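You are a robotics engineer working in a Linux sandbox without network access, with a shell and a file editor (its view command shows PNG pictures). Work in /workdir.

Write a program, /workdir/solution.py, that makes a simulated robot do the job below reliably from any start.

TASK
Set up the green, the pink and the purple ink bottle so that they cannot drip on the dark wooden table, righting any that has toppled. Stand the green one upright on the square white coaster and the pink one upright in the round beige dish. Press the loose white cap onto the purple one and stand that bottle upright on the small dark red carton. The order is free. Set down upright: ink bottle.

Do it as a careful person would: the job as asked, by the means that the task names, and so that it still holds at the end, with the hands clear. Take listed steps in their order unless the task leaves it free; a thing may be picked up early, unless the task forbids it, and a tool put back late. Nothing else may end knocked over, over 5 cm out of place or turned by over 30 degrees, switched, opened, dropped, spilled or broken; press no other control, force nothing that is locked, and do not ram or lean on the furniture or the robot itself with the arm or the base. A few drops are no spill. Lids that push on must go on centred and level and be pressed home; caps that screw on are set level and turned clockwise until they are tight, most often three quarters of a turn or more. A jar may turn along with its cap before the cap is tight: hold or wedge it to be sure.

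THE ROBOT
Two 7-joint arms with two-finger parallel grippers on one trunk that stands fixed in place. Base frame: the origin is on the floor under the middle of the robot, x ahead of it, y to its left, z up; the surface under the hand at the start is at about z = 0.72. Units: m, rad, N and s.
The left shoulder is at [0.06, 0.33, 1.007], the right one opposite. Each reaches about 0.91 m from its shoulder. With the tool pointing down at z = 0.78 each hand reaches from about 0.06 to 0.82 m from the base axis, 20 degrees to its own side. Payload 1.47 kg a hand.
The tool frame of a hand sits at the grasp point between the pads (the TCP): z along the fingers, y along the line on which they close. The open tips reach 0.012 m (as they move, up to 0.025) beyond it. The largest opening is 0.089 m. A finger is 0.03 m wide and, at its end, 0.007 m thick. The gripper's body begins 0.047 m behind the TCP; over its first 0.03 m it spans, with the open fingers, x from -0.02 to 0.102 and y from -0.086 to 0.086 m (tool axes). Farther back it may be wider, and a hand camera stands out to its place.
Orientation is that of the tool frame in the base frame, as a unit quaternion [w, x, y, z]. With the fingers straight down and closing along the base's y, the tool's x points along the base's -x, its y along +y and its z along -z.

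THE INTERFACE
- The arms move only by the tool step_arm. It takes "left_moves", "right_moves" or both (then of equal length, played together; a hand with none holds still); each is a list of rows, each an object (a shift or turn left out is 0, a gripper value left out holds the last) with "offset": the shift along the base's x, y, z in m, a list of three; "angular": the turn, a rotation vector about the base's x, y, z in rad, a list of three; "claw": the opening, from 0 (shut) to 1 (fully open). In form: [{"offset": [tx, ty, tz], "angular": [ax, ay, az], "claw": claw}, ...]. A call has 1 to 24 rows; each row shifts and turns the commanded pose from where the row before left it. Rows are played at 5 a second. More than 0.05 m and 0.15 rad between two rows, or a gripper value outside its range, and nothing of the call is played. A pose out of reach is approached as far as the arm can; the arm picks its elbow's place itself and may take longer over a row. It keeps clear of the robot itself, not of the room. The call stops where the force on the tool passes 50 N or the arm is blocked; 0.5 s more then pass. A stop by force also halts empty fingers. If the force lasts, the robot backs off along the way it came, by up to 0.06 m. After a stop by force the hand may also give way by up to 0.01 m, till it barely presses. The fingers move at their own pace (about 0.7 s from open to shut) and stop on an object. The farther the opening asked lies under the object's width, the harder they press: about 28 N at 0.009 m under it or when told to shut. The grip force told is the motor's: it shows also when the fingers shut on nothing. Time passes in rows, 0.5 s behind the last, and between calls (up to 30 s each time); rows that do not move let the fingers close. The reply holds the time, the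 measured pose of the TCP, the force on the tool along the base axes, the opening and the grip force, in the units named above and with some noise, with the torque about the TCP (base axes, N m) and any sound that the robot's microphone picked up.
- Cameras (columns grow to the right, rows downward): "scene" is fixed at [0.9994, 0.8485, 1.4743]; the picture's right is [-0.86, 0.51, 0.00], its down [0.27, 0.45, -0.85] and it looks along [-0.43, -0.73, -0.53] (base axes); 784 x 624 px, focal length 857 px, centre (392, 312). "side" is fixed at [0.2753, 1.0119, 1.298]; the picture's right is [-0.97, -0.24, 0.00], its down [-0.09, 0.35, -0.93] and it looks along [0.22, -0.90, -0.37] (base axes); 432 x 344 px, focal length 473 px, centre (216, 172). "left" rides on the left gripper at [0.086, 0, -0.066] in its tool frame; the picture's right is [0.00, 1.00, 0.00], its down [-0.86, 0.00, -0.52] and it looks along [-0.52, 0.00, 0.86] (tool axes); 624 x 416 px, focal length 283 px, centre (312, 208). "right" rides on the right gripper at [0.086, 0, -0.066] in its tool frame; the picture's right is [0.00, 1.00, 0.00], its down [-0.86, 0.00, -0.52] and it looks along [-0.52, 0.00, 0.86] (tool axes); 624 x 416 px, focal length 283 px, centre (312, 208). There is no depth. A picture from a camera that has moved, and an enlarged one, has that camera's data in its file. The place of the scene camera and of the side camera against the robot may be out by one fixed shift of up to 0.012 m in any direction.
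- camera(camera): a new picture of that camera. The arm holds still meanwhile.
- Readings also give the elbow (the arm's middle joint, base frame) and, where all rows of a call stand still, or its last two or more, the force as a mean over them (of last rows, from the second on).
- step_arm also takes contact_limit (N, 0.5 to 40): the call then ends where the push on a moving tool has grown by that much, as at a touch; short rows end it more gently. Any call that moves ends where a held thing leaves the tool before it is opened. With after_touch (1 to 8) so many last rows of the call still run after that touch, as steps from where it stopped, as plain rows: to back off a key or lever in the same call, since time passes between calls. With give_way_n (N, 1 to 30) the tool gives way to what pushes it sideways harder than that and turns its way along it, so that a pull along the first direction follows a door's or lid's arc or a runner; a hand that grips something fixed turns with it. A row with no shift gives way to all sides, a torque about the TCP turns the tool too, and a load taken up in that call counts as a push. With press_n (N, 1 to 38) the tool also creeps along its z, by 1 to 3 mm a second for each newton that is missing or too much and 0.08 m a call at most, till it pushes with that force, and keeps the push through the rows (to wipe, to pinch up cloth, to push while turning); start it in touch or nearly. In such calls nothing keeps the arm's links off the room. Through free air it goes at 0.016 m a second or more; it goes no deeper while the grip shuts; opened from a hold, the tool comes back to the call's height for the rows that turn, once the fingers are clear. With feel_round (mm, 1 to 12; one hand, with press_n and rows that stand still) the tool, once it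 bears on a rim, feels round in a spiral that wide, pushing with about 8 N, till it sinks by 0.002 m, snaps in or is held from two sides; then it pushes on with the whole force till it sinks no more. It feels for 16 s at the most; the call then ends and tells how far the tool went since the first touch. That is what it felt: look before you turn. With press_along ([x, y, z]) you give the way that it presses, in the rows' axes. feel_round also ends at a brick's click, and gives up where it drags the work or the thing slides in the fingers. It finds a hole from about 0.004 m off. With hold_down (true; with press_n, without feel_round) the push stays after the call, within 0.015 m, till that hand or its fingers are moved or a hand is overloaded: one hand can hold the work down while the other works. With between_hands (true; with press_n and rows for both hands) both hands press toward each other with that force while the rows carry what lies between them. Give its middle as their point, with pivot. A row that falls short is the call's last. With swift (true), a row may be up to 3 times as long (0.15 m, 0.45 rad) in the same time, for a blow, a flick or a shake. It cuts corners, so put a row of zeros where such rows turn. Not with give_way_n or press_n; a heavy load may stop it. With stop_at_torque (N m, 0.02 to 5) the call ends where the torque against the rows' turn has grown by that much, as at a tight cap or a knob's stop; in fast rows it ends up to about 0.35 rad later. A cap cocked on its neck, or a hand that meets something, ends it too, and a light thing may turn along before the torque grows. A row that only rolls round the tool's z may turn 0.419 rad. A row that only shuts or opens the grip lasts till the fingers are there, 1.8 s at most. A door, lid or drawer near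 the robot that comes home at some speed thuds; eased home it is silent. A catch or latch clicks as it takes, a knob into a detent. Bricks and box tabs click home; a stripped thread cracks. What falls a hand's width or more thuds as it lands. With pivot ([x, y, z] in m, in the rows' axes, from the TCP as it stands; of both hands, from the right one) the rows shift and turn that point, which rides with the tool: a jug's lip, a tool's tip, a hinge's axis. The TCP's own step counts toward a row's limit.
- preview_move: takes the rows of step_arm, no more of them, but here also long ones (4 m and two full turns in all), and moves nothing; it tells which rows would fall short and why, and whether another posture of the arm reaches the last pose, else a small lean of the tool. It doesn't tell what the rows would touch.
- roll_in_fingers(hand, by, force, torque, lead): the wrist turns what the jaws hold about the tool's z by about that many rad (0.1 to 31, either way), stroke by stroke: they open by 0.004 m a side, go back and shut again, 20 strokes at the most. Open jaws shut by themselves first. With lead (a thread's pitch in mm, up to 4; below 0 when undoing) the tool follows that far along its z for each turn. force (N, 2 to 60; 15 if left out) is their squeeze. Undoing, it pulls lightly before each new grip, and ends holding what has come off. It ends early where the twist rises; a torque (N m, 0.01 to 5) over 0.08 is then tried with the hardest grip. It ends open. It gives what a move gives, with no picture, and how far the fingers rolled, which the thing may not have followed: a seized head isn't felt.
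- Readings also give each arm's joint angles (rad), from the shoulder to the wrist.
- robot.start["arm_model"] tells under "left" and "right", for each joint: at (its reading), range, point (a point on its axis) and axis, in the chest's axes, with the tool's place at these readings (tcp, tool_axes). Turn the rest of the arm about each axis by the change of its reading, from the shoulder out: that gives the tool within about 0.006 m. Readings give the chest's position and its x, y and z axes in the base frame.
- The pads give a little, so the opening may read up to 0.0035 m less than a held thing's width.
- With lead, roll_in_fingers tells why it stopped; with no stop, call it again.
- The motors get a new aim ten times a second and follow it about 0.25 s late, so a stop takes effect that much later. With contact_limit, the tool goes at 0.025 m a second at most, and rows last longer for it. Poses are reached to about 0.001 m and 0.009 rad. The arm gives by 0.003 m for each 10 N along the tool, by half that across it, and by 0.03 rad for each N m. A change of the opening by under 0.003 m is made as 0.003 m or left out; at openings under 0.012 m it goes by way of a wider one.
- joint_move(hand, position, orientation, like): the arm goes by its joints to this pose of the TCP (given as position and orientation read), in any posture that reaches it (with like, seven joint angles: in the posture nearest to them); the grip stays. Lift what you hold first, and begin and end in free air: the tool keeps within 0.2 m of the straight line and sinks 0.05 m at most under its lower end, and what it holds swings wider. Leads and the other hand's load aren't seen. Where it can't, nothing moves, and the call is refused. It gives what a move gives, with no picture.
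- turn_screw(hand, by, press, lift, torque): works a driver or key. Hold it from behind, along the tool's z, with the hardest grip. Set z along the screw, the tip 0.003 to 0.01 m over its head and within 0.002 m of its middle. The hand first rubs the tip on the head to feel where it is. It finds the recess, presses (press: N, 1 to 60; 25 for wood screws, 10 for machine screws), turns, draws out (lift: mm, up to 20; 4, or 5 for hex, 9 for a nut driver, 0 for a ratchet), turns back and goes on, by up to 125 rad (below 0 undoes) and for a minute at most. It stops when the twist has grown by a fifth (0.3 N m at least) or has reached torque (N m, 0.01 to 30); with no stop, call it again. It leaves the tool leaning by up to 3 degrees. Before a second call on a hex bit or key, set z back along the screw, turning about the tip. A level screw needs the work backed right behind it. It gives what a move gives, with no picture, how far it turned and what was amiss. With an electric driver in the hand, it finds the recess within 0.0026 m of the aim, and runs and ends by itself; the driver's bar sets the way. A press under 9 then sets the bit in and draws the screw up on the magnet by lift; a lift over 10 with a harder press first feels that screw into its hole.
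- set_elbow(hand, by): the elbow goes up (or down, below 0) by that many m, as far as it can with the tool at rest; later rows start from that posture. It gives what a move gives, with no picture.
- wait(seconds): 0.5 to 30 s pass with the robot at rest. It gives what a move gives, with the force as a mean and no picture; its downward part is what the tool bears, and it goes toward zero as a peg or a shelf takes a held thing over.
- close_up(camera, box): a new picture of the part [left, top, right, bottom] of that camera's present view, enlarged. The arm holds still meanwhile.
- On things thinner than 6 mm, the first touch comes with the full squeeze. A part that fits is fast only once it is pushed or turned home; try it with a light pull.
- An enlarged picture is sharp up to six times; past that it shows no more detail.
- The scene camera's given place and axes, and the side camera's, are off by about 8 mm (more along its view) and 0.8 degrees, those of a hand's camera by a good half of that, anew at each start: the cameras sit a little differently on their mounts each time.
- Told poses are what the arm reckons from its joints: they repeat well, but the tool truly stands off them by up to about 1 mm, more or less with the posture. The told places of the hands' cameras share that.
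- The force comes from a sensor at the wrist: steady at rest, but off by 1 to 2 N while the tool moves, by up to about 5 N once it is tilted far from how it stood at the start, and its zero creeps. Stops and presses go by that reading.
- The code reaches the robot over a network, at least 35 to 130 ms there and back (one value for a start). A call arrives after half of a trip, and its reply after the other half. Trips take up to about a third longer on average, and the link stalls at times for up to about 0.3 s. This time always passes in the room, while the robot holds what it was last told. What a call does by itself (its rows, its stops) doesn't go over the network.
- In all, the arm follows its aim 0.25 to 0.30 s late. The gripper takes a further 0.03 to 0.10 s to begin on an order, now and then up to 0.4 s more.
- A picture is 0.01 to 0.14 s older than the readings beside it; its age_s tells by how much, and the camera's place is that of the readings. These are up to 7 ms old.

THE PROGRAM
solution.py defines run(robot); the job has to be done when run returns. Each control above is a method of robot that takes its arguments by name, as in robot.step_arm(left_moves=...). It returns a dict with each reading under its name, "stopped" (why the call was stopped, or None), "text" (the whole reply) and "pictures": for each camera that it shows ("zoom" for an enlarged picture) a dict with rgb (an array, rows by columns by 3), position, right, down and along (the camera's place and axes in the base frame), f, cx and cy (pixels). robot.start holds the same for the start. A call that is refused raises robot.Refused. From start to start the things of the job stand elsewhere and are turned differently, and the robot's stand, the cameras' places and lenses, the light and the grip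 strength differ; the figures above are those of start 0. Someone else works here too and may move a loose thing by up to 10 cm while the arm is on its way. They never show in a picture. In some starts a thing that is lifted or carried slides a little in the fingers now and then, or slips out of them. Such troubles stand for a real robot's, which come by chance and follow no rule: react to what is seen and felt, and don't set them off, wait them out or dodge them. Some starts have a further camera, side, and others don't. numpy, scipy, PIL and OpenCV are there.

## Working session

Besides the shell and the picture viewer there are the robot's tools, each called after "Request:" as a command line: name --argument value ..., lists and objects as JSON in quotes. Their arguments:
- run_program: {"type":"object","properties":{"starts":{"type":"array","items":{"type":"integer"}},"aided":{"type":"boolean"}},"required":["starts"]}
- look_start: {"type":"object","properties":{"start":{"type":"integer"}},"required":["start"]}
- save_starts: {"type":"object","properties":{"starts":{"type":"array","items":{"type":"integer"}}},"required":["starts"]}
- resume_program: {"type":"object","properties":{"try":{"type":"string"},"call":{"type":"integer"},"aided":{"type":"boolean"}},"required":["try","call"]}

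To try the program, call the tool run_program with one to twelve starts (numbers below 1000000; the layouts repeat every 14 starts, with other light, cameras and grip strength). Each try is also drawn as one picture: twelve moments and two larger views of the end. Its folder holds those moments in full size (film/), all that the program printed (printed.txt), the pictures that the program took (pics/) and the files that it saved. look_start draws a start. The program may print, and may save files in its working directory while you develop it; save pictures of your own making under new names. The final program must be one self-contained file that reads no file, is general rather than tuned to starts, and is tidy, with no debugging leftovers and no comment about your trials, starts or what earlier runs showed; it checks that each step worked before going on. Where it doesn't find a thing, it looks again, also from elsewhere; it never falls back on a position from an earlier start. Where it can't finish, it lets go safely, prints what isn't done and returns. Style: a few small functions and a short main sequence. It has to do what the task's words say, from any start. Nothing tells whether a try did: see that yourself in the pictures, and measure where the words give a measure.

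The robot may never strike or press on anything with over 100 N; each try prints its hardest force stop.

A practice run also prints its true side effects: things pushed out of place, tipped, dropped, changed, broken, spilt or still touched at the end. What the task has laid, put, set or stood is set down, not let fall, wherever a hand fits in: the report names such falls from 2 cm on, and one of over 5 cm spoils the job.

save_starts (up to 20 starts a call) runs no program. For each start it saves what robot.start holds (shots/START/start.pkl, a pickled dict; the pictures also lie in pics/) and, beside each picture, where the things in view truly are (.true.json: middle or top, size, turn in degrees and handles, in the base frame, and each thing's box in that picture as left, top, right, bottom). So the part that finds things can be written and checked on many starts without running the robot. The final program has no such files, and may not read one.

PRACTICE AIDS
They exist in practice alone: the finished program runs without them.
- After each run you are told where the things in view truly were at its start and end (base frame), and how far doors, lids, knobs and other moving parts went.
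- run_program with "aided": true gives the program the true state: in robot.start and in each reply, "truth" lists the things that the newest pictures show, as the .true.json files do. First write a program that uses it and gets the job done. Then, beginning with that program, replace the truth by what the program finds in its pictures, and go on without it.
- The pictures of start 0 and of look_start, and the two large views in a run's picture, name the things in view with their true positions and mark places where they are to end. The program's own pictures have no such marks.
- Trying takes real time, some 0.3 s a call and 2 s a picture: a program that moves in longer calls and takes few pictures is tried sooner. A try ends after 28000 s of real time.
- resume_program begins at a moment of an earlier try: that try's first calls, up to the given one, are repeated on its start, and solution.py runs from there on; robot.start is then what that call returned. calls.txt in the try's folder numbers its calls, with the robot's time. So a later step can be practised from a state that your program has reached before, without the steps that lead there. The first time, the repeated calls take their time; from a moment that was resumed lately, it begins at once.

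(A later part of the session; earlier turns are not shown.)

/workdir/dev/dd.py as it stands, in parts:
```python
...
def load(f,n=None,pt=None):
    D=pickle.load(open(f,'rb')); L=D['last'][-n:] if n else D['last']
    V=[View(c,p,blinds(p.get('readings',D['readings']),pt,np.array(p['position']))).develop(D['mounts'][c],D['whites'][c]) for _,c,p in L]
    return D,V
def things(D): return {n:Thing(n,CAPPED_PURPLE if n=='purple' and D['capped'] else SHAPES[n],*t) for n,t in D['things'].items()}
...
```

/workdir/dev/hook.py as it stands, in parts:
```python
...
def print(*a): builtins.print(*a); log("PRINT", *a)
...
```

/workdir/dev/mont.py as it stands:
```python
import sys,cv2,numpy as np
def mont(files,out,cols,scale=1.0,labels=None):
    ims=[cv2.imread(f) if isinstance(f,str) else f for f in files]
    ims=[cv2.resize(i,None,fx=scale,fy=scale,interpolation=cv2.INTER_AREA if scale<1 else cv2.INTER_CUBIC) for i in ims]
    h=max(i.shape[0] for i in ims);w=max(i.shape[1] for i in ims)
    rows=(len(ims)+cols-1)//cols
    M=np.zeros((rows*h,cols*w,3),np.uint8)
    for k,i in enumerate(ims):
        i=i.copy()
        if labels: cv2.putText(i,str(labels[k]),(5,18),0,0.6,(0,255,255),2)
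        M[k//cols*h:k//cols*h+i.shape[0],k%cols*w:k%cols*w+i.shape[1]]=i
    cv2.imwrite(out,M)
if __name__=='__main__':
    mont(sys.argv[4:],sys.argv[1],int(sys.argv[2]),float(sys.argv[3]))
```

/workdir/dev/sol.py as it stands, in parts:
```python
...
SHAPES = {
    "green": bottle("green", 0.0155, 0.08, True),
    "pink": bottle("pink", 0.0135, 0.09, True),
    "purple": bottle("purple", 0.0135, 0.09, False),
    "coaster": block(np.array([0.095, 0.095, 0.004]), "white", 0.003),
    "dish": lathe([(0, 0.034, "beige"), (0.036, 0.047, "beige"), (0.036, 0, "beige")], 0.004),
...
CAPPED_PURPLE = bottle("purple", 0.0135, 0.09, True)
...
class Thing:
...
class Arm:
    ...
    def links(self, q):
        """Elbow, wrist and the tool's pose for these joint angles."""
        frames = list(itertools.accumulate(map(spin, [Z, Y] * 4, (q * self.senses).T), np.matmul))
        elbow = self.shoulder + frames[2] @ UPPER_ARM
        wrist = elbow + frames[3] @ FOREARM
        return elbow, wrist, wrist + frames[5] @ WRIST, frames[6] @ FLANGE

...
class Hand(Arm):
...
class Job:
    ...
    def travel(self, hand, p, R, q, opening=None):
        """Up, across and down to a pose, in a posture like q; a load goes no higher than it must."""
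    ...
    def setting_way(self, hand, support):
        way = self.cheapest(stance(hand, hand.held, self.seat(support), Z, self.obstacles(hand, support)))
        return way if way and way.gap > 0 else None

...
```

```bash
cd /workdir && cut -c1-230 runs/009_start28/log.txt | head -150
```

```text
   0.0   #1 joint l 0 [0.4275, 0.2113, 1.0556] F [0.4, 0.2, -0.1] w 0.0888 q [0.5, -0.6, -0.4, 2.4, 0.4, 1.0, -2.1] dq 0.01 el [-0.03, 0.4, 1.28]  
   1.9   #2 joint l 0 [0.4496, 0.2902, 1.0296] F [0.5, 0.0, -0.1] w 0.0888 q [-0.5, -0.8, 0.3, 2.7, 1.2, 0.8, -1.5] dq 0.05 el [-0.08, 0.24, 1.25]  
   3.7   #3 joint r 0 [0.4301, -0.1771, 1.0243] F [0.1, -0.2, 0.1] w 0.0888 q [0.2, -0.5, -0.0, 2.4, 0.6, 1.0, -2.0] dq 0.02 el [-0.02, -0.34, 1.29]  
   5.2   #4 joint r 0 [0.4498, -0.2905, 1.0299] F [-0.3, 0.2, 0.8] w 0.0888 q [-0.5, -0.8, 0.3, 2.7, 1.2, 0.8, -1.5] dq 0.05 el [-0.08, -0.24, 1.26]  
   6.7   #5 step_ l 1 [0.4499, 0.2899, 1.0299] F [0.5, 0.3, -0.4] w 0.0196 q [-0.5, -0.8, 0.3, 2.7, 1.2, 0.8, -1.5]  el [-0.08, 0.24, 1.25]  
   8.1   #6 joint l 0 [0.4835, 0.2149, 1.0181] F [0.3, 0.0, -0.4] w 0.0196 q [-0.5, -0.6, 0.7, 2.5, 0.7, 0.7, -0.6] dq 0.05 el [-0.04, 0.24, 1.27]  
   9.9   #7 joint l 0 [0.5001, 0.0699, 1.0295] F [0.4, 0.3, -0.4] w 0.0196 q [-0.5, -0.5, 1.1, 2.3, 0.3, 0.6, 0.3] dq 0.03 el [-0.01, 0.23, 1.28]  
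  11.7   #9 joint l 0 [0.6024, 0.0527, 1.1075] F [0.5, 0.2, -0.2] w 0.0196 q [-0.2, 0.0, 0.7, 1.8, 0.0, 0.7, 0.3] dq 0.11 el [0.12, 0.31, 1.3]  
  13.2   #10 joint l 0 [0.72, 0.0801, 0.99] F [0.1, 0.3, 0.0] w 0.0196 q [0.3, 0.5, 0.1, 1.4, -0.2, 0.9, 0.3] dq 0.01 el [0.25, 0.27, 1.23]  
  14.7   #12 joint l 0 [0.701, 0.1697, 0.9594] F [0.2, 0.0, -0.1] w 0.0196 q [0.0, 0.5, 0.2, 1.4, 0.1, 1.0, -0.4] dq 0.00 el [0.25, 0.31, 1.23]  
  16.4   #13 joint l 0 [0.6765, 0.2299, 0.9623] F [0.3, -0.2, 0.1] w 0.0196 q [-0.3, 0.5, 0.3, 1.5, 0.4, 1.2, -1.2] dq 0.01 el [0.25, 0.36, 1.24]  
  18.0   #14 joint l 0 [0.6599, 0.2804, 1.0001] F [0.5, 0.3, -0.3] w 0.0196 q [-0.5, 0.5, 0.4, 1.5, 0.7, 1.3, -1.9] dq 0.00 el [0.23, 0.41, 1.24]  
  19.6   #16 joint l 0 [0.5604, 0.2492, 1.056] F [0.9, 0.0, 0.1] w 0.0196 q [-0.6, -0.1, 0.4, 2.1, 1.0, 1.1, -1.7] dq 0.04 el [0.08, 0.32, 1.3]  
  21.2   #17 joint l 0 [0.4497, 0.2905, 1.0298] F [0.6, 0.3, -0.3] w 0.0196 q [-0.5, -0.8, 0.3, 2.7, 1.2, 0.8, -1.5] dq 0.04 el [-0.08, 0.24, 1.25]  
  22.9   #19 step_ r 1 [0.4497, -0.29, 1.0299] F [-0.2, 0.0, 0.7] w 0.0196 q [-0.5, -0.8, 0.3, 2.7, 1.2, 0.8, -1.5]  el [-0.08, -0.24, 1.25]  
  24.3   #20 joint r 0 [0.4829, -0.2151, 1.0187] F [-0.1, 0.1, 0.5] w 0.0196 q [-0.5, -0.6, 0.7, 2.5, 0.7, 0.7, -0.6] dq 0.04 el [-0.04, -0.24, 1.27]  
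  26.1   #21 joint r 0 [0.4995, -0.0693, 1.0302] F [0.2, 0.0, 0.5] w 0.0196 q [-0.5, -0.5, 1.1, 2.3, 0.3, 0.6, 0.3] dq 0.02 el [-0.01, -0.23, 1.28]  
  28.0   #23 joint r 0 [0.6015, -0.0527, 1.1075] F [-0.4, 0.1, 0.4] w 0.0196 q [-0.2, 0.0, 0.7, 1.8, 0.0, 0.7, 0.3] dq 0.08 el [0.12, -0.31, 1.3]  
  29.5   #24 joint r 0 [0.7201, -0.0796, 0.9899] F [-0.1, 0.5, 0.5] w 0.0196 q [0.3, 0.5, 0.1, 1.4, -0.2, 0.9, 0.3] dq 0.00 el [0.25, -0.26, 1.23]  
  30.8   #26 joint r 0 [0.7014, -0.169, 0.9592] F [0.0, 0.1, 0.4] w 0.0196 q [0.0, 0.5, 0.2, 1.4, 0.1, 1.0, -0.4] dq 0.01 el [0.25, -0.31, 1.23]  
  32.5   #27 joint r 0 [0.6762, -0.23, 0.9617] F [0.0, 0.1, 0.3] w 0.0196 q [-0.3, 0.5, 0.3, 1.5, 0.4, 1.2, -1.2] dq 0.01 el [0.25, -0.36, 1.24]  
  34.1   #28 joint r 0 [0.6601, -0.2804, 1.0002] F [0.2, -0.5, 0.2] w 0.0196 q [-0.5, 0.5, 0.4, 1.5, 0.7, 1.3, -1.9] dq 0.01 el [0.23, -0.41, 1.24]  
  35.8   #30 joint r 0 [0.5607, -0.2495, 1.056] F [-0.1, 0.1, 0.5] w 0.0196 q [-0.6, -0.1, 0.4, 2.1, 1.0, 1.1, -1.7] dq 0.04 el [0.08, -0.32, 1.3]  
  37.4   #31 joint r 0 [0.4496, -0.2901, 1.0304] F [-0.1, 0.1, 0.5] w 0.0196 q [-0.5, -0.8, 0.3, 2.7, 1.2, 0.8, -1.5] dq 0.04 el [-0.08, -0.24, 1.25]  
  39.0 loose cap cap p[0.5315, 0.0293, 0.7205] a[0.0, 0.0, 1.0] err [1.5, -0.7, 0.5] tilt 0/0 merit 0.94
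  39.0 SURVEY table 0.7205 undone ['pink', 'green', 'purple', 'cap']
  39.0     green p[0.6212, 0.0968, 0.751] a[0.0, 0.0, 1.0] err [1.2, -0.2, 1.0] tilt 0/0 merit 0.70
  39.0     pink p[0.6493, 0.0284, 0.7361] a[0.96, -0.27, -0.01] err [1.6, -0.9, 1.5] tilt 90/90 merit 0.68
  39.0     purple p[0.6229, -0.0402, 0.7205] a[0.0, 0.0, 1.0] err [0.9, -0.2, 0.5] tilt 0/0 merit 0.80
  39.0     coaster p[0.496, -0.1838, 0.7205] a[0.0, 0.0, 1.0] err [1.0, 0.2, 0.5] tilt 0/0 merit 0.89
  39.0     dish p[0.4735, 0.1269, 0.7205] a[0.0, 0.0, 1.0] err [2.5, -0.1, 0.5] tilt 0/0 merit 0.93
  39.0     carton p[0.7997, 0.0442, 0.7205] a[0.0, 0.0, 1.0] err [1.7, -0.8, 0.5] tilt 0/0 merit 0.73
  39.0     cap p[0.5315, 0.0293, 0.7205] a[0.0, 0.0, 1.0] err [1.5, -0.7, 0.5] tilt 0/0 merit 0.94
  39.0 PLAN cap right cost 0.6 a0 h19 hd104/75 gap27/30
  39.0 taking cap right cost 0.6 a0 h19 hd104/75 gap27/30
  39.0   #34 joint r 0 [0.493, -0.1154, 1.0333] F [-0.3, 0.1, 0.4] w 0.0196 q [-0.0, -0.2, 0.3, 2.1, 0.5, 1.0, -1.3] dq 0.00 el [0.06, -0.31, 1.3]  
  60.1   #35 joint r 0 [0.532, 0.0287, 0.9604] F [0.1, 0.1, -0.1] w 0.0196 q [0.4, 0.4, 0.3, 1.5, -0.1, 1.2, -1.1] dq 0.01 el [0.21, -0.25, 1.25]  
  62.4   #36 step_ r 5 [0.5309, 0.029, 0.8172] F [0.0, 0.4, 0.0] w 0.0368 q [0.4, 0.6, 0.3, 1.7, -0.2, 0.9, -1.1]  el [0.24, -0.23, 1.22]  
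  64.0 refit cap p[0.5305, 0.0302, 0.7205] a[0.0, 0.0, 1.0] err [0.5, 0.2, 0.5] tilt 0/0
  64.0   #43 step_ r 1 [0.53, 0.0312, 0.8031] F [0.1, 0.3, 0.0] w 0.0368 q [0.4, 0.6, 0.3, 1.7, -0.2, 0.9, -1.0]  el [0.25, -0.23, 1.22]  
  66.1   #44 step_ r 2 [0.5306, 0.0302, 0.7472] F [0.3, 0.2, 0.2] w 0.0368 q [0.4, 0.7, 0.2, 1.7, -0.2, 0.8, -1.0]  el [0.27, -0.22, 1.19]  
  69.1   #48 step_ r 1 [0.5306, 0.03, 0.7471] F [0.0, 0.2, 0.2] w 0.016 q [0.4, 0.7, 0.3, 1.7, -0.2, 0.8, -1.0]  el [0.26, -0.22, 1.19]  
  70.3 SET_DOWN
  70.3   #49 step_ r 4 [0.5307, 0.0299, 0.8554] F [0.1, -0.1, -0.6] w 0.016 q [0.4, 0.5, 0.3, 1.7, -0.2, 1.0, -1.1]  el [0.23, -0.24, 1.23]  
  72.4   #50 joint r 0 [0.6232, -0.0405, 0.8622] F [0.1, 0.0, -0.2] w 0.016 q [0.4, 0.7, 0.1, 1.4, -0.1, 1.1, -0.8] dq 0.01 el [0.26, -0.24, 1.21]  
  73.4 refit purple p[0.6227, -0.0394, 0.7205] a[0.0, 0.0, 1.0] err [0.7, 0.6, 0.5] tilt 0/0
  73.4   #57 step_ r 1 [0.6222, -0.0395, 0.8448] F [0.0, 0.1, 0.0] w 0.016 q [0.4, 0.7, 0.1, 1.4, -0.1, 1.0, -0.8]  el [0.26, -0.24, 1.2]  
  75.3   #58 step_ r 16 [0.6221, -0.039, 0.8383] F [-0.1, -0.1, 0.3] w 0.016 q [0.4, 0.7, 0.1, 1.4, -0.1, 1.0, -0.8]  el [0.26, -0.23, 1.2]  stopped in row 8 (right hand): the force on the tool changed by as muc
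  77.3   #62 step_ r 1 [0.6221, -0.039, 0.8382] F [-0.1, 0.0, -0.1] w 0.0364 q [0.4, 0.7, 0.1, 1.4, -0.1, 1.0, -0.8]  el [0.26, -0.23, 1.2]  
  78.6   #63 step_ r 2 [0.6227, -0.0398, 0.9032] F [0.1, 0.0, -0.6] w 0.0364 q [0.4, 0.6, 0.1, 1.4, -0.1, 1.2, -0.8]  el [0.25, -0.24, 1.22]  
  79.6 refit cap p[0.6233, -0.0389, 0.8105] a[0.0, 0.0, 1.0] err [0.3, 0.1, -0.5] tilt 0/0
  79.6   #70 step_ r 2 [0.6225, -0.0395, 0.9601] F [0.4, -0.2, -0.2] w 0.0364 q [0.4, 0.6, 0.1, 1.2, -0.1, 1.3, -0.8]  el [0.25, -0.24, 1.22]  
  81.4   #71 joint r 0 [0.5351, -0.1466, 1.0616] F [-0.1, -0.2, 0.2] w 0.0364 q [0.1, -0.1, 0.1, 2.0, 0.6, 1.1, -1.1] dq 0.13 el [0.09, -0.32, 1.3]  
  83.8   #72 joint r 0 [0.4496, -0.2893, 1.0305] F [-0.2, -0.1, 0.7] w 0.0364 q [-0.5, -0.8, 0.3, 2.7, 1.2, 0.8, -1.5] dq 0.05 el [-0.08, -0.24, 1.25]  
  85.4 PRESS_CAP
  85.4   #73 joint r 0 [0.5317, -0.1397, 1.0516] F [0.0, -0.2, 0.1] w 0.0364 q [-0.1, -0.1, 0.3, 2.0, 0.5, 1.1, -0.6] dq 0.02 el [0.09, -0.32, 1.3]  
  88.4   #74 joint r 0 [0.6224, -0.0395, 0.9601] F [0.0, 0.4, -0.1] w 0.0364 q [0.3, 0.6, 0.3, 1.2, -0.2, 1.3, 0.3] dq 0.01 el [0.25, -0.25, 1.22]  
  90.1   #75 step_ r 3 [0.6228, -0.0396, 0.8834] F [0.2, 0.3, 0.4] w 0.0196 q [0.3, 0.6, 0.2, 1.4, -0.2, 1.1, 0.3]  el [0.26, -0.25, 1.21]  
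  91.3 refit purple p[0.6231, -0.0394, 0.7205] a[0.0, 0.0, 1.0] err [0.1, -0.4, 0.5] tilt 0/0
  91.3 cap on top cap p[0.6232, -0.0392, 0.8105] a[0.0, 0.0, 1.0] err [0.2, -0.2, -0.5] tilt 0/0 off [0.1, 0.2, 0.0] views 2 merit 0.59
  91.3   #82 step_ r 1 [0.6225, -0.0396, 0.8831] F [0.0, 0.1, -0.2] w 0.0 q [0.3, 0.6, 0.2, 1.4, -0.2, 1.1, 0.3]  el [0.26, -0.25, 1.21]  
  93.0   #83 step_ r 1 [0.6235, -0.0395, 0.8637] F [0.1, 0.0, -0.2] w 0.0 q [0.3, 0.7, 0.2, 1.4, -0.2, 1.1, 0.3]  el [0.27, -0.25, 1.21]  
  94.3   #84 step_ r 2 [0.6234, -0.0394, 0.865] F [0.0, 0.0, -0.1] w 0.0 q [0.3, 0.7, 0.2, 1.4, -0.2, 1.1, 0.3]  el [0.27, -0.25, 1.21]  
  95.2   #85 step_ r 10 [0.6238, -0.0395, 0.8573] F [0.1, -0.1, 0.4] w 0.0 q [0.3, 0.7, 0.2, 1.4, -0.2, 1.1, 0.3]  el [0.27, -0.25, 1.2]  stopped in row 8 (right hand): the force on the tool changed by as muc
  97.4   #86 step_ r 2 [0.6242, -0.0392, 0.8572] F [-0.2, -0.3, 2.9] w 0.0 q [0.3, 0.7, 0.2, 1.4, -0.2, 1.1, 0.3]  el [0.27, -0.25, 1.2]  
  98.4   #87 step_ r 2 [0.624, -0.0393, 0.8571] F [0.0, -0.1, 5.3] w 0.0 q [0.3, 0.7, 0.2, 1.4, -0.2, 1.1, 0.3]  el [0.27, -0.25, 1.2]  
  99.4   #88 step_ r 2 [0.6243, -0.0391, 0.857] F [-0.1, -0.4, 7.1] w 0.0 q [0.3, 0.7, 0.2, 1.4, -0.2, 1.1, 0.3]  el [0.27, -0.25, 1.2]  
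 100.4   #89 step_ r 2 [0.6246, -0.039, 0.8568] F [-1.1, -0.7, 9.9] w 0.0 q [0.3, 0.7, 0.2, 1.4, -0.2, 1.1, 0.3]  el [0.27, -0.25, 1.2]  
 101.3   #90 step_ r 2 [0.6242, -0.039, 0.8567] F [-0.5, -0.5, 12.1] w 0.0 q [0.3, 0.7, 0.2, 1.4, -0.2, 1.1, 0.3]  el [0.27, -0.25, 1.2]  
 102.3   #91 step_ r 2 [0.6242, -0.0389, 0.8566] F [-0.5, -0.5, 13.3] w 0.0 q [0.3, 0.7, 0.2, 1.4, -0.2, 1.1, 0.3]  el [0.27, -0.25, 1.2]  
 103.3   #92 step_ r 2 [0.6236, -0.0392, 0.8558] F [-0.5, -0.3, 14.9] w 0.0 q [0.3, 0.7, 0.2, 1.4, -0.2, 1.0, 0.3]  el [0.27, -0.25, 1.2] snap 
 104.3   #93 step_ r 3 [0.6235, -0.0392, 0.8569] F [0.4, 0.0, 0.1] w 0.0 q [0.3, 0.7, 0.2, 1.4, -0.2, 1.1, 0.3]  el [0.27, -0.25, 1.2]  
 105.5   #94 step_ r 2 [0.6232, -0.0394, 0.8979] F [0.1, 0.0, -0.3] w 0.0 q [0.3, 0.6, 0.2, 1.4, -0.2, 1.1, 0.3]  el [0.26, -0.26, 1.21]  
 106.6   #95 step_ r 2 [0.6227, -0.0392, 0.9593] F [0.3, 0.1, -0.9] w 0.0 q [0.3, 0.6, 0.3, 1.3, -0.1, 1.3, 0.3]  el [0.25, -0.26, 1.22]  
 107.9   #96 joint r 0 [0.7524, -0.2348, 1.0757] F [-0.2, 0.1, 0.1] w 0.0 q [0.1, 0.3, 0.1, 1.6, -0.8, 0.6, 0.7] dq 0.02 el [0.2, -0.31, 1.27]  
 110.3   #97 joint r 0 [0.6834, -0.2955, 1.1166] F [-0.1, 0.0, 0.7] w 0.0 q [-0.0, 0.0, -0.1, 2.0, -1.4, -0.1, 1.0] dq 0.15 el [0.12, -0.34, 1.3]  
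 111.8   #98 joint r 0 [0.4498, -0.2892, 1.0299] F [-0.2, 0.0, 0.5] w 0.0 q [-0.4, -0.3, -0.1, 2.4, -2.1, -0.8, 1.4] dq 0.01 el [0.03, -0.32, 1.3]  
 113.4 PLAN pink right cost 2.6 a88 h64 hd-16/59 gap11/30
 113.4 taking pink right cost 2.6 a88 h64 hd-16/59 gap11/30
 113.4   #99 joint r 0 [0.7289, -0.3499, 1.1495] F [-0.8, 0.1, 0.6] w 0.0 q [-0.1, 0.1, -0.0, 1.9, -1.3, -0.1, 1.1] dq 0.03 el [0.15, -0.34, 1.29]  
 117.7   #100 joint r 0 [0.8204, -0.2952, 1.0917] F [-0.2, -0.3, -0.3] w 0.0 q [0.1, 0.5, -0.1, 1.3, -0.5, 0.6, 0.9] dq 0.01 el [0.25, -0.31, 1.24]  
 119.3   #101 joint r 0 [0.7078, -0.0125, 0.9599] F [0.0, -0.3, -0.3] w 0.0 q [0.4, 0.9, -0.0, 0.8, 0.3, 1.3, 0.6] dq 0.01 el [0.3, -0.23, 1.15]  
 121.1   #102 step_ r 4 [0.7089, -0.0152, 0.823] F [0.0, -0.3, -0.1] w 0.042 q [0.4, 1.0, -0.0, 1.1, 0.3, 1.0, 0.5]  el [0.31, -0.23, 1.13]  
 122.7 refit pink p[0.6492, 0.0282, 0.7361] a[0.96, -0.27, -0.01] err [1.5, -1.0, 1.5] tilt 90/90
 122.7   #109 step_ r 1 [0.7087, -0.01, 0.8097] F [0.1, 0.0, -0.2] w 0.042 q [0.4, 1.0, -0.0, 1.1, 0.3, 1.0, 0.5]  el [0.31, -0.22, 1.13]  
 124.1   #110 step_ r 2 [0.7101, 0.0048, 0.7548] F [0.0, -0.3, -0.2] w 0.042 q [0.4, 1.1, 0.0, 1.0, 0.3, 0.9, 0.5]  el [0.32, -0.22, 1.09]  
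 127.0   #111 step_ r 2 [0.71, 0.0047, 0.7547] F [0.1, -0.3, -0.1] w 0.042 q [0.4, 1.1, 0.0, 1.0, 0.3, 0.9, 0.5]  el [0.32, -0.22, 1.09]  
 128.0   #112 step_ r 2 [0.7101, 0.0048, 0.7559] F [-0.1, -0.3, -0.2] w 0.042 q [0.4, 1.1, 0.0, 1.0, 0.3, 0.9, 0.5]  el [0.32, -0.22, 1.09]  
 129.0   #116 step_ r 1 [0.7101, 0.0048, 0.7559] F [-0.2, -0.2, -0.2] w 0.028 q [0.4, 1.1, 0.0, 1.0, 0.3, 0.9, 0.5]  el [0.32, -0.22, 1.09]  
 130.4 SET_DOWN
 130.4   #117 step_ r 6 [0.7095, 0.0045, 0.9585] F [0.0, -0.2, -2.1] w 0.028 q [0.4, 1.0, -0.0, 0.6, 0.3, 1.4, 0.7]  el [0.32, -0.22, 1.11]  
 133.2 PRINT Looking again: it found no way there; nothing moved
 133.2 BACK_OFF
 133.2   #120 step_ l 1 [0.4503, 0.2902, 1.0299] F [0.6, 0.1, -0.6] w 0.0196 q [-0.5, -0.8, 0.3, 2.7, 1.2, 0.8, -1.5]  el [-0.08, 0.24, 1.25]  
 134.0   #121 joint l 0 [0.5577, 0.2603, 1.0756] F [0.3, 0.0, -0.8] w 0.0196 q [-0.3, -0.2, 0.1, 2.2, 1.1, 1.1, -1.7] dq 0.01 el [0.07, 0.32, 1.3]  
 135.8   #122 joint l 0 [0.6538, 0.2749, 1.0004] F [0.5, 0.3, -0.6] w 0.0196 q [-0.2, 0.4, -0.0, 1.6, 1.0, 1.4, -2.0] dq 0.02 el [0.22, 0.37, 1.25]  
 137.2   #124 joint l 0 [0.5559, 0.2593, 1.0803] F [0.6, 0.2, -0.2] w 0.0196 q [-0.3, -0.2, 0.1, 2.2, 1.1, 1.1, -1.7] dq 0.04 el [0.06, 0.32, 1.31]  
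 139.1   #125 joint l 0 [0.45, 0.2904, 1.0304] F [0.7, 0.1, -0.6] w 0.0196 q [-0.5, -0.8, 0.3, 2.7, 1.2, 0.8, -1.5] dq 0.05 el [-0.08, 0.24, 1.25]  
 140.6 SURVEY table 0.7205 undone ['pink', 'green', 'purple']
 140.6     green p[0.6212, 0.0968, 0.751] a[0.0, 0.0, 1.0] err [1.2, -0.2, 1.0] tilt 0/0 merit 0.70
 140.6     purple p[0.6231, -0.0394, 0.7205] a[0.0, 0.0, 1.0] err [0.1, -0.4, 0.5] tilt 0/0 merit 0.80
 140.6     coaster p[0.496, -0.1838, 0.7205] a[0.0, 0.0, 1.0] err [1.0, 0.2, 0.5] tilt 0/0 merit 0.89
 140.6     dish p[0.4735, 0.1269, 0.7205] a[0.0, 0.0, 1.0] err [2.5, -0.1, 0.5] tilt 0/0 merit 0.93
 140.6     carton p[0.7997, 0.0442, 0.7205] a[0.0, 0.0, 1.0] err [1.7, -0.8, 0.5] tilt 0/0 merit 0.73
 140.6 SET_DOWN
 140.6   #128 step_ r 1 [0.7101, 0.0048, 0.9603] F [0.1, 0.0, -0.9] w 0.028 q [0.4, 1.0, -0.0, 0.5, 0.3, 1.4, 0.7]  el [0.32, -0.22, 1.11]  
 142.5 PRINT Looking again: it found no way there; nothing moved
 142.5 BACK_OFF
 142.5   #131 step_ l 1 [0.45, 0.2904, 1.0305] F [0.7, 0.2, -0.6] w 0.0196 q [-0.5, -0.8, 0.3, 2.7, 1.2, 0.8, -1.5]  el [-0.08, 0.24, 1.25]  
 143.3   #132 joint l 0 [0.5527, 0.2502, 1.0514] F [0.7, 0.2, -0.3] w 0.0196 q [-0.4, -0.2, 0.3, 2.2, 1.0, 1.1, -1.7] dq 0.04 el [0.07, 0.32, 1.3]  
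 145.3   #133 joint l 0 [0.6453, 0.267, 1.0003] F [0.7, 0.1, -0.5] w 0.0196 q [-0.5, 0.4, 0.3, 1.6, 0.8, 1.3, -1.9] dq 0.01 el [0.22, 0.39, 1.25]  
 146.7   #135 joint l 0 [0.5509, 0.2493, 1.0558] F [0.7, 0.2, -0.6] w 0.0196 q [-0.5, -0.2, 0.3, 2.2, 1.0, 1.1, -1.7] dq 0.01 el [0.07, 0.31, 1.3]  
 148.7   #136 joint l 0 [0.4498, 0.2899, 1.0304] F [0.7, 0.1, -0.6] w 0.0196 q [-0.5, -0.8, 0.3, 2.7, 1.2, 0.8, -1.5] dq 0.04 el [-0.08, 0.24, 1.25]  
 150.2 SURVEY table 0.7205 undone ['pink', 'green', 'purple']
 150.2     green p[0.6212, 0.0968, 0.751] a[0.0, 0.0, 1.0] err [1.2, -0.2, 1.0] tilt 0/0 merit 0.70
 150.2     purple p[0.6231, -0.0394, 0.7205] a[0.0, 0.0, 1.0] err [0.1, -0.4, 0.5] tilt 0/0 merit 0.80
 150.2     coaster p[0.496, -0.1838, 0.7205] a[0.0, 0.0, 1.0] err [1.0, 0.2, 0.5] tilt 0/0 merit 0.89
 150.2     dish p[0.4735, 0.1269, 0.7205] a[0.0, 0.0, 1.0] err [2.5, -0.1, 0.5] tilt 0/0 merit 0.93
 150.2     carton p[0.7997, 0.0442, 0.7205] a[0.0, 0.0, 1.0] err [1.7, -0.8, 0.5] tilt 0/0 merit 0.73
 150.2 SET_DOWN
 150.2 PRINT Looking again: it found no way there; nothing moved
 150.2 BACK_OFF
 150.2   #141 step_ l 1 [0.4499, 0.2899, 1.0305] F [0.7, 0.1, -0.5] w 0.0196 q [-0.5, -0.8, 0.3, 2.7, 1.2, 0.8, -1.5]  el [-0.08, 0.24, 1.25]  
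 152.2   #142 joint l 0 [0.5811, 0.261, 1.1025] F [1.0, 0.0, -0.7] w 0.0196 q [-0.4, -0.1, 0.2, 2.0, 1.0, 1.2, -1.7] dq 0.07 el [0.1, 0.33, 1.3]  
 154.1   #143 joint l 0 [0.6754, 0.2918, 1.0007] F [0.8, 0.0, -0.5] w 0.0196 q [-0.2, 0.6, -0.1, 1.2, 0.9, 1.6, -2.0] dq 0.01 el [0.27, 0.38, 1.21]  
 155.7   #145 joint l 0 [0.5791, 0.261, 1.1075] F [0.8, 0.1, -0.6] w 0.0196 q [-0.3, -0.1, 0.1, 2.0, 1.1, 1.2, -1.8] dq 0.07 el [0.09, 0.34, 1.3]  
 157.7   #146 joint l 0 [0.4502, 0.2903, 1.0303] F [0.9, 0.0, -0.7] w 0.0196 q [-0.5, -0.8, 0.3, 2.7, 1.2, 0.8, -1.5] dq 0.05 el [-0.08, 0.24, 1.25]  
 159.2 SURVEY table 0.7205 undone ['pink', 'green', 'purple']
 159.2     green p[0.6212, 0.0968, 0.751] a[0.0, 0.0, 1.0] err [1.2, -0.2, 1.0] tilt 0/0 merit 0.70
 159.2     purple p[0.6231, -0.0394, 0.7205] a[0.0, 0.0, 1.0] err [0.1, -0.4, 0.5] tilt 0/0 merit 0.80
 159.2     coaster p[0.496, -0.1838, 0.7205] a[0.0, 0.0, 1.0] err [1.0, 0.2, 0.5] tilt 0/0 merit 0.89
 159.2     dish p[0.4735, 0.1269, 0.7205] a[0.0, 0.0, 1.0] err [2.5, -0.1, 0.5] tilt 0/0 merit 0.93
 159.2     carton p[0.7997, 0.0442, 0.7205] a[0.0, 0.0, 1.0] err [1.7, -0.8, 0.5] tilt 0/0 merit 0.73
 159.2 PUT_ASIDE
 159.2 PRINT Looking again: the right hand has no free way
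 159.2 BACK_OFF
 159.2   #150 step_ l 1 [0.4501, 0.2904, 1.03] F [0.8, 0.2, -0.6] w 0.0196 q [-0.5, -0.8, 0.3, 2.7, 1.2, 0.8, -1.5]  el [-0.08, 0.24, 1.25]  
 161.2   #151 joint l 0 [0.5795, 0.2526, 1.1008] F [0.7, 0.2, -0.9] w 0.0196 q [-0.4, -0.1, 0.2, 2.0, 1.0, 1.2, -1.7] dq 0.07 el [0.1, 0.33, 1.3]  
 163.1   #152 joint l 0 [0.6721, 0.2718, 1.0006] F [0.4, 0.1, -0.4] w 0.0196 q [-0.2, 0.6, -0.1, 1.3, 0.9, 1.6, -2.0] dq 0.01 el [0.27, 0.37, 1.21]  
 164.7   #154 joint l 0 [0.5766, 0.2527, 1.1058] F [0.8, 0.0, -0.8] w 0.0196 q [-0.3, -0.1, 0.1, 2.0, 1.0, 1.2, -1.8] dq 0.08 el [0.09, 0.34, 1.3]  
 166.8   #155 joint l 0 [0.4497, 0.2905, 1.0306] F [0.7, 0.1, -0.7] w 0.0196 q [-0.5, -0.8, 0.3, 2.7, 1.2, 0.8, -1.5] dq 0.05 el [-0.08, 0.24, 1.25]  
 168.5 SURVEY table 0.7205 undone ['pink', 'green', 'purple']
 168.5     green p[0.6212, 0.0968, 0.751] a[0.0, 0.0, 1.0] err [1.2, -0.2, 1.0] tilt 0/0 merit 0.70
 168.5     purple p[0.6231, -0.0394, 0.7205] a[0.0, 0.0, 1.0] err [0.1, -0.4, 0.5] tilt 0/0 merit 0.80
 168.5     coaster p[0.496, -0.1838, 0.7205] a[0.0, 0.0, 1.0] err [1.0, 0.2, 0.5] tilt 0/0 merit 0.89
 168.5     dish p[0.4735, 0.1269, 0.7205] a[0.0, 0.0, 1.0] err [2.5, -0.1, 0.5] tilt 0/0 merit 0.93
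 168.5     carton p[0.7997, 0.0442, 0.7205] a[0.0, 0.0, 1.0] err [1.7, -0.8, 0.5] tilt 0/0 merit 0.73
 168.5 PUT_ASIDE
 168.5 PRINT Looking again: the right hand has no free way
 168.5 BACK_OFF
```

View /workdir/runs/009_start28/film.png

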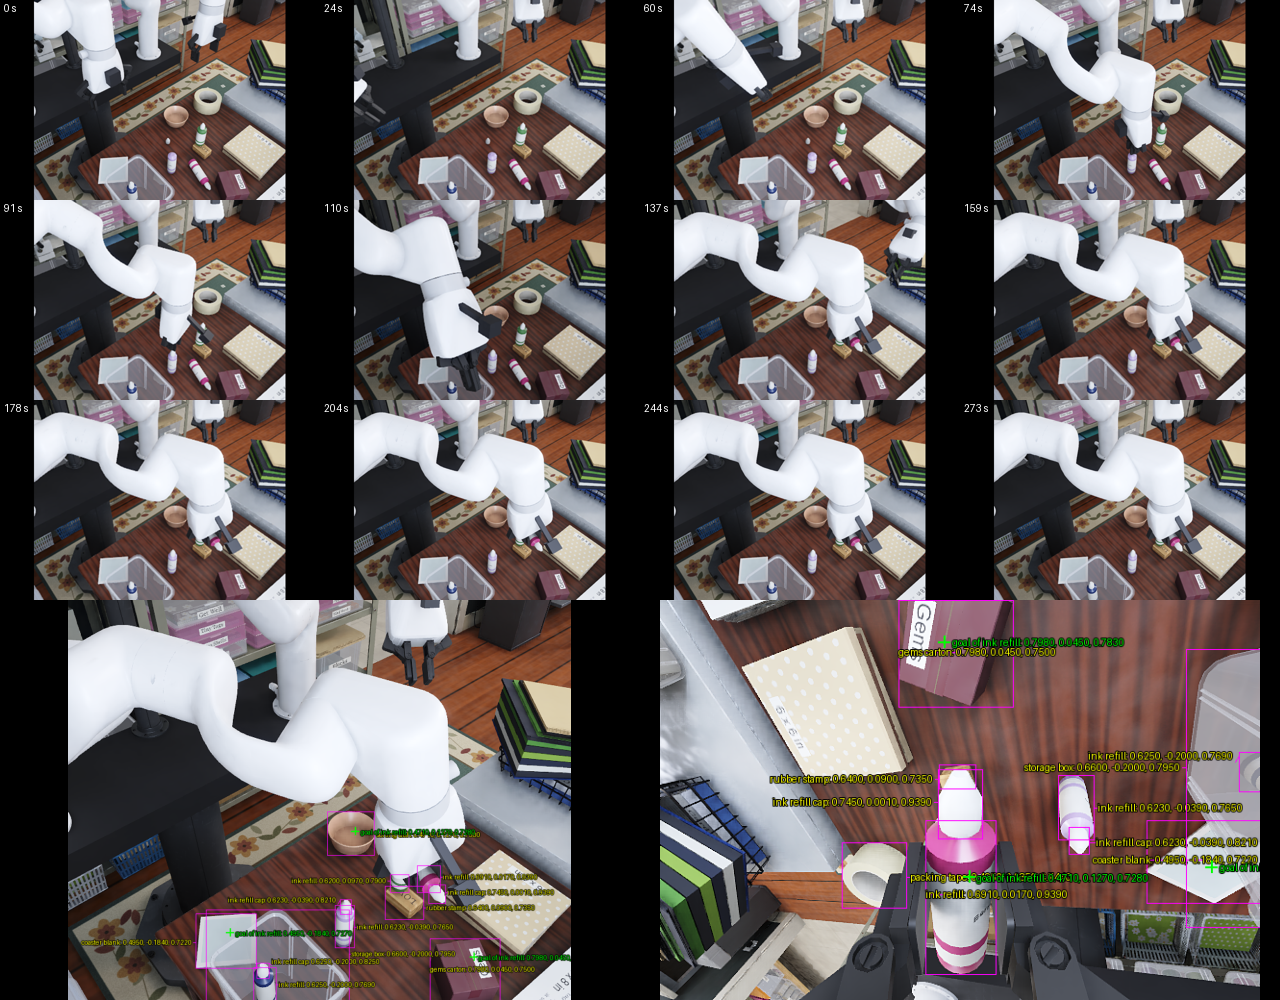

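```bash
cd /workdir && ls runs/009_start28 | head -40; sed -n 112,130p runs/009_start28/calls.txt | cut -c1-400; cat dev/dd.py
```

```text
calls.txt
d033_survey.pkl
d042_look.pkl
d056_look.pkl
d069_look.pkl
d081_look.pkl
d108_look.pkl
d127_survey.pkl
d138_survey.pkl
d148_survey.pkl
d157_survey.pkl
d166_survey.pkl
d175_survey.pkl
d184_survey.pkl
d193_survey.pkl
d203_survey.pkl
d213_survey.pkl
d222_survey.pkl
d231_survey.pkl
d241_survey.pkl
d251_survey.pkl
d260_survey.pkl
film
film.png
log.txt
pics
printed.txt
solution.py
112 129.0 s step_arm
113 129.1 s camera
114 129.1 s camera
115 129.2 s camera
116 130.4 s step_arm
117 133.2 s step_arm
118 133.3 s camera
119 134.0 s step_arm
120 135.8 s joint_move
121 137.2 s joint_move
122 137.3 s camera
123 139.1 s joint_move
124 140.6 s joint_move
125 140.7 s camera
126 140.7 s camera
127 142.5 s step_arm
128 142.6 s camera
129 143.3 s step_arm
130 145.3 s joint_move
import sys,pickle; sys.path.insert(0,'/workdir/dev')
from sol import *
import sol
from mont import mont
def fingers(cam,p,w=.02):
    if cam=='scene': return ()
    Rc=np.column_stack([p['right'],p['down'],p['along']]); M=np.column_stack([[0,1,0],[-.856,0,-.517],[-.517,0,.856]])
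    R=Rc@M.T; t=np.array(p['position'])-R@[.0864,0,-.0668]
    steps=np.array(list(itertools.product((0,1),repeat=3)))
    return [t+(lo+steps*(hi-lo))*[1,sd,1]@R.T for lo,hi in hand_boxes(w)[:4] for sd in (1,-1)]
def blinds(r,pt=None,cam=None):
    P=[part for h in SIGN for part in Hand(None,h,r).parts(2)]
    return P if pt is None else [x for x in P if np.linalg.norm(x.mean(0)-cam)<np.linalg.norm(pt-cam)+.005]
def load(f,n=None,pt=None):
    D=pickle.load(open(f,'rb')); L=D['last'][-n:] if n else D['last']
    V=[View(c,p,blinds(p.get('readings',D['readings']),pt,np.array(p['position']))).develop(D['mounts'][c],D['whites'][c]) for _,c,p in L]
    return D,V
def things(D): return {n:Thing(n,CAPPED_PURPLE if n=='purple' and D['capped'] else SHAPES[n],*t) for n,t in D['things'].items()}
def crop(v,pt,rad,size=200,ts=(),cls=None):
    c=v.project(np.array(pt)); h=rad*v.f/np.linalg.norm(pt-v.p); s=size/2/h
    M=np.array([[s,0,size/2-s*(c[0]-.5)],[0,s,size/2-s*(c[1]-.5)]])
    src=v.rgb[...,::-1] if cls is None else cv2.cvtColor(np.uint8((v.maps[1:-1,1:-1,COLOUR[cls]]+1)*127),cv2.COLOR_GRAY2BGR)
    im=cv2.warpAffine(np.ascontiguousarray(src),M,(size,size),flags=cv2.INTER_CUBIC)
    for t in ts:
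        uv=(v.project(t.points)-c)*s+size/2
        cv2.polylines(im,[np.int32(cv2.convexHull(np.float32(uv)))],True,(0,255,0),1)
    return im
def pose(D,h):
    r=D['readings']; w,x,y,z=r[h+'_orientation']; return np.array(r[h+'_position']),Rotation.from_quat([x,y,z,w]).as_matrix()
def loads(D): return [Thing(v[0],CAPPED_PURPLE if v[0]=='purple' and D['capped'] else SHAPES[v[0]],v[1],v[2]).carried(*pose(D,h)) for h,v in D['held'].items() if v]
def show(v,ts,size=240,cls=None):
    src=v.rgb[...,::-1] if cls is None else cv2.cvtColor(np.uint8((v.maps[1:-1,1:-1,COLOUR[cls]]+1)*127),cv2.COLOR_GRAY2BGR)
    s=size/max(src.shape[:2]); im=cv2.resize(np.ascontiguousarray(src),None,fx=s,fy=s,interpolation=cv2.INTER_AREA)
    for t in ts: cv2.polylines(im,[np.int32(cv2.convexHull(np.float32(v.project(t.points)*s)))],True,(0,255,0),1)
    return im
def zooms(f,what=None):
    D,V=load(f); t=things(D)[what] if what else loads(D)[0]; D,V=load(f,pt=t.middle); return D,V[3:]
```

```bash
cd /workdir/dev && cat > q1.py <<'E'
from dd import *
np.set_printoptions(precision=3,suppress=True,linewidth=160)
def mkjob(f):
    D=pickle.load(open(f,'rb'))
    class R: start=D['readings']
    j=Job(R); j.table=D['table']; j.things=things(D); j.clutter=D['clutter']; j.free_spot=D['free']; j.capped=D['capped']; j.mounts=D['mounts']; j.whites=D['whites']
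    for h in j.hands:
        v=D['held'][h.name]
        if v: h.held=Thing(v[0],CAPPED_PURPLE if v[0]=='purple' and D['capped'] else SHAPES[v[0]],v[1],v[2])
    return j,D
if __name__=='__main__':
    j,D=mkjob('/workdir/runs/009_start28/d138_survey.pkl'); h=j.hands[1]
    way=j.setting_way(h,'dish'); print(way)
    Hand.move=lambda s,*a,**k: print('move',a[0])
    def sw(s,q):
        print('from',s.joints); path=np.linspace(s.joints,q,int(abs(q-s.joints).max())+2)[1:]
        for like,e,w,p,R in zip(path,*s.links(path)): print(like,'el',e,'wr',w,'p',p,'z',R[:,2])
        print(s.links(np.linspace(s.joints,q,12))[2])
    Hand.swing=sw
    j.travel(h,way.p+.05*Z,way.R,way.q)
E
python q1.py
```

```text
Way(cost=np.float64(1.33449888506342), p=array([0.463, 0.108, 0.79 ]), R=array([[ 0.016,  0.866,  0.5  ],
       [ 0.028, -0.5  ,  0.866],
       [ 0.999,  0.   , -0.032]]), q=array([-0.282,  1.092,  0.872,  2.21 ,  2.473,  0.989,  2.6  ]), gap=np.float64(0.03))
from [ 0.4    1.037 -0.005  0.534  0.251  1.438  0.656]
[0.062 0.967 0.451 1.126 1.084 1.188 1.304] el [ 0.326 -0.291  1.134] wr [ 0.638 -0.151  1.053] p [0.663 0.092 0.97 ] z [-0.185  0.957 -0.225]
[-0.276  0.898  0.907  1.718  1.917  0.937  1.952] el [ 0.311 -0.358  1.164] wr [ 0.535 -0.135  1.012] p [0.632 0.105 1.012] z [0.273 0.92  0.28 ]
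[-0.614  0.828  1.363  2.31   2.751  0.687  2.6  ] el [ 0.272 -0.417  1.197] wr [ 0.374 -0.123  1.033] p [0.463 0.108 0.961] z [ 0.5    0.866 -0.032]
[[0.71  0.006 0.961]
 [0.692 0.035 0.941]
 [0.676 0.062 0.942]
 [0.666 0.083 0.956]
 [0.661 0.096 0.977]
 [0.658 0.102 0.995]
 [0.652 0.104 1.008]
 [0.638 0.104 1.012]
 [0.614 0.106 1.009]
 [0.577 0.108 0.998]
 [0.526 0.11  0.981]
 [0.463 0.108 0.961]]
move [0.463 0.108 0.84 ]
```

```bash
cd /workdir/dev && cat > x1.py <<'E'

import time
def run(robot):
    j=Job(robot); h=j.hands[1]; np.set_printoptions(precision=3,suppress=True)
    q0=h.joints; q1=np.array([-0.614,0.828,1.363,2.31,2.751,0.687,2.6]); print(q0)
    def go(q,like=True):
        _,_,p,R=[x[0] for x in h.links(q[None])]
        o=np.roll(Rotation.from_matrix(R).as_quat(),1).tolist()
        try:
            r=robot.joint_move(hand='right',position=p.tolist(),orientation=o,**({'like':q.tolist()} if like else {}))
            j.readings.update(r); print('ok',p,h.joints,r['stopped']); return True
        except robot.Refused as e: print('refused',p,e); return False
    for t in (1/3,.3,.25,.2,.15,.1,.05,.01):
        print(t,end=' ')
        if go(q0+(q1-q0)*t): break
    for t in np.arange(t+.1,1.05,.1):
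        print('%.2f'%t,end=' '); go(q0+(q1-q0)*min(t,1))
E
cat sol.py x1.py > ../solution.py
```

```text
(no output)
```

Request:
resume_program --try "009_start28" --call 117

```text
start 28: the program ran to its end; ended at 146 s after 13 calls; force stops 0; side effects: ink refill is still touched; picture: runs/010_start28/film.png
truly, at the start (base frame, m): ink refill middle [0.62, 0.097, 0.79], turned -180.0 degrees; coaster blank middle [0.495, -0.184, 0.722], turned -127.0 degrees; ink refill middle [0.691, 0.017, 0.734], turned -106.0 degrees; sorting dish middle [0.471, 0.127, 0.738], turned -170.0 degrees; ink refill middle [0.622, -0.04, 0.765], turned 27.0 degrees; gems carton middle [0.798, 0.045, 0.75], turned 148.0 degrees; ink refill cap middle [0.62, 0.097, 0.841], turned -180.0 degrees; ink refill cap middle [0.625, -0.2, 0.825], turned 180.0 degrees; packing tape middle [0.495, 0.285, 0.744], turned 180.0 degrees; ink refill middle [0.625, -0.2, 0.769], turned 180.0 degrees; storage box middle [0.66, -0.2, 0.795], turned 180.0 degrees; ink refill cap middle [0.53, 0.03, 0.731], turned 180.0 degrees; rubber stamp middle [0.64, 0.09, 0.735], turned 180.0 degrees; paper pad middle [0.764, 0.219, 0.75], turned 179.0 degrees; paper pad middle [0.76, 0.223, 0.738], turned 178.0 degrees; lid middle [0.785, -0.19, 0.814], turned 180.0 degrees
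truly, at the end (base frame, m): ink refill middle [0.62, 0.097, 0.79], turned -180.0 degrees; coaster blank middle [0.495, -0.184, 0.722], turned -127.0 degrees; ink refill middle [0.516, 0.129, 0.953], turned 14.0 degrees; sorting dish middle [0.471, 0.127, 0.738], turned -170.0 degrees; ink refill middle [0.623, -0.039, 0.765], turned 27.0 degrees; gems carton middle [0.798, 0.045, 0.75], turned 148.0 degrees; ink refill cap middle [0.503, 0.131, 1.007], turned 14.0 degrees; ink refill cap middle [0.62, 0.097, 0.841], turned -180.0 degrees; ink refill cap middle [0.623, -0.039, 0.821], turned 151.0 degrees; rubber stamp middle [0.64, 0.09, 0.735], turned 180.0 degrees; packing tape middle [0.495, 0.285, 0.744], turned 180.0 degrees; paper pad middle [0.764, 0.219, 0.75], turned 179.0 degrees; ink refill cap middle [0.625, -0.2, 0.825], turned 180.0 degrees; paper pad middle [0.76, 0.223, 0.738], turned 178.0 degrees; paper pad middle [0.762, 0.223, 0.726], turned -180.0 degrees; file folder middle [0.651, 0.591, 0.903], turned -133.0 degrees
[ 0.4    1.028 -0.007  0.555  0.251  1.431  0.654]
0.3333333333333333 refused [0.66  0.093 0.967] it found no way there; nothing moved
0.3 refused [0.662 0.088 0.96 ] it found no way there; nothing moved
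0.25 refused [0.666 0.078 0.949] it found no way there; nothing moved
0.2 refused [0.672 0.067 0.941] it found no way there; nothing moved
0.15 ok [0.68  0.053 0.937] [0.246 1.004 0.206 0.806 0.616 1.323 0.949] None
0.25 ok [0.666 0.078 0.949] [0.152 0.972 0.323 1.002 0.892 1.241 1.131] None
0.35 ok [0.66  0.095 0.971] [0.045 0.958 0.471 1.169 1.127 1.169 1.333] None
0.45 ok [0.655 0.102 0.992] [-0.058  0.941  0.611  1.344  1.374  1.096  1.532] None
0.55 ok [0.649 0.104 1.006] [-0.159  0.918  0.749  1.518  1.623  1.018  1.728] None
0.65 ok [0.633 0.105 1.01 ] [-0.262  0.897  0.888  1.698  1.874  0.942  1.918] None
0.75 ok [0.604 0.107 1.005] [-0.354  0.876  1.011  1.871  2.124  0.883  2.121] None
0.85 ok [0.56  0.109 0.992] [-0.468  0.866  1.164  2.046  2.375  0.791  2.304] None
0.95 ok [0.499 0.11  0.972] [-0.571  0.86   1.304  2.218  2.625  0.712  2.487] None
```

```bash
cd /workdir/dev && cat > x1.py <<'E'

import time
def run(robot):
    j=Job(robot); h=j.hands[1]; np.set_printoptions(precision=3,suppress=True)
    q0=h.joints; p0,R0=h.pose
    def go(p,R,q=None):
        o=np.roll(Rotation.from_matrix(R).as_quat(),1).tolist()
        t0=time.time()
        try:
            r=robot.joint_move(hand='right',position=p.tolist(),orientation=o,**({'like':q.tolist()} if q is not None else {}))
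            j.readings.update(r); print('ok',p,h.joints,r['stopped'],'%.1f'%(time.time()-t0)); return True
        except robot.Refused as e: print('refused',p,'%.1f'%(time.time()-t0)); return False
    def goq(q):
        _,_,p,R=[x[0] for x in h.links(q[None])]; return go(p,R,q)
    for i,d in ((0,-.6),(1,-.6),(3,.7),(4,.7),(4,-.7),(5,-.7),(6,.7),(6,-1.5)):
        q=q0.copy(); q[i]+=d; print(i,d,end=' ')
        if i==3: q[1]-=.5
        if goq(q): print('   back',end=' '); goq(q0)
E
cat sol.py x1.py > ../solution.py
```

```text
(no output)
```

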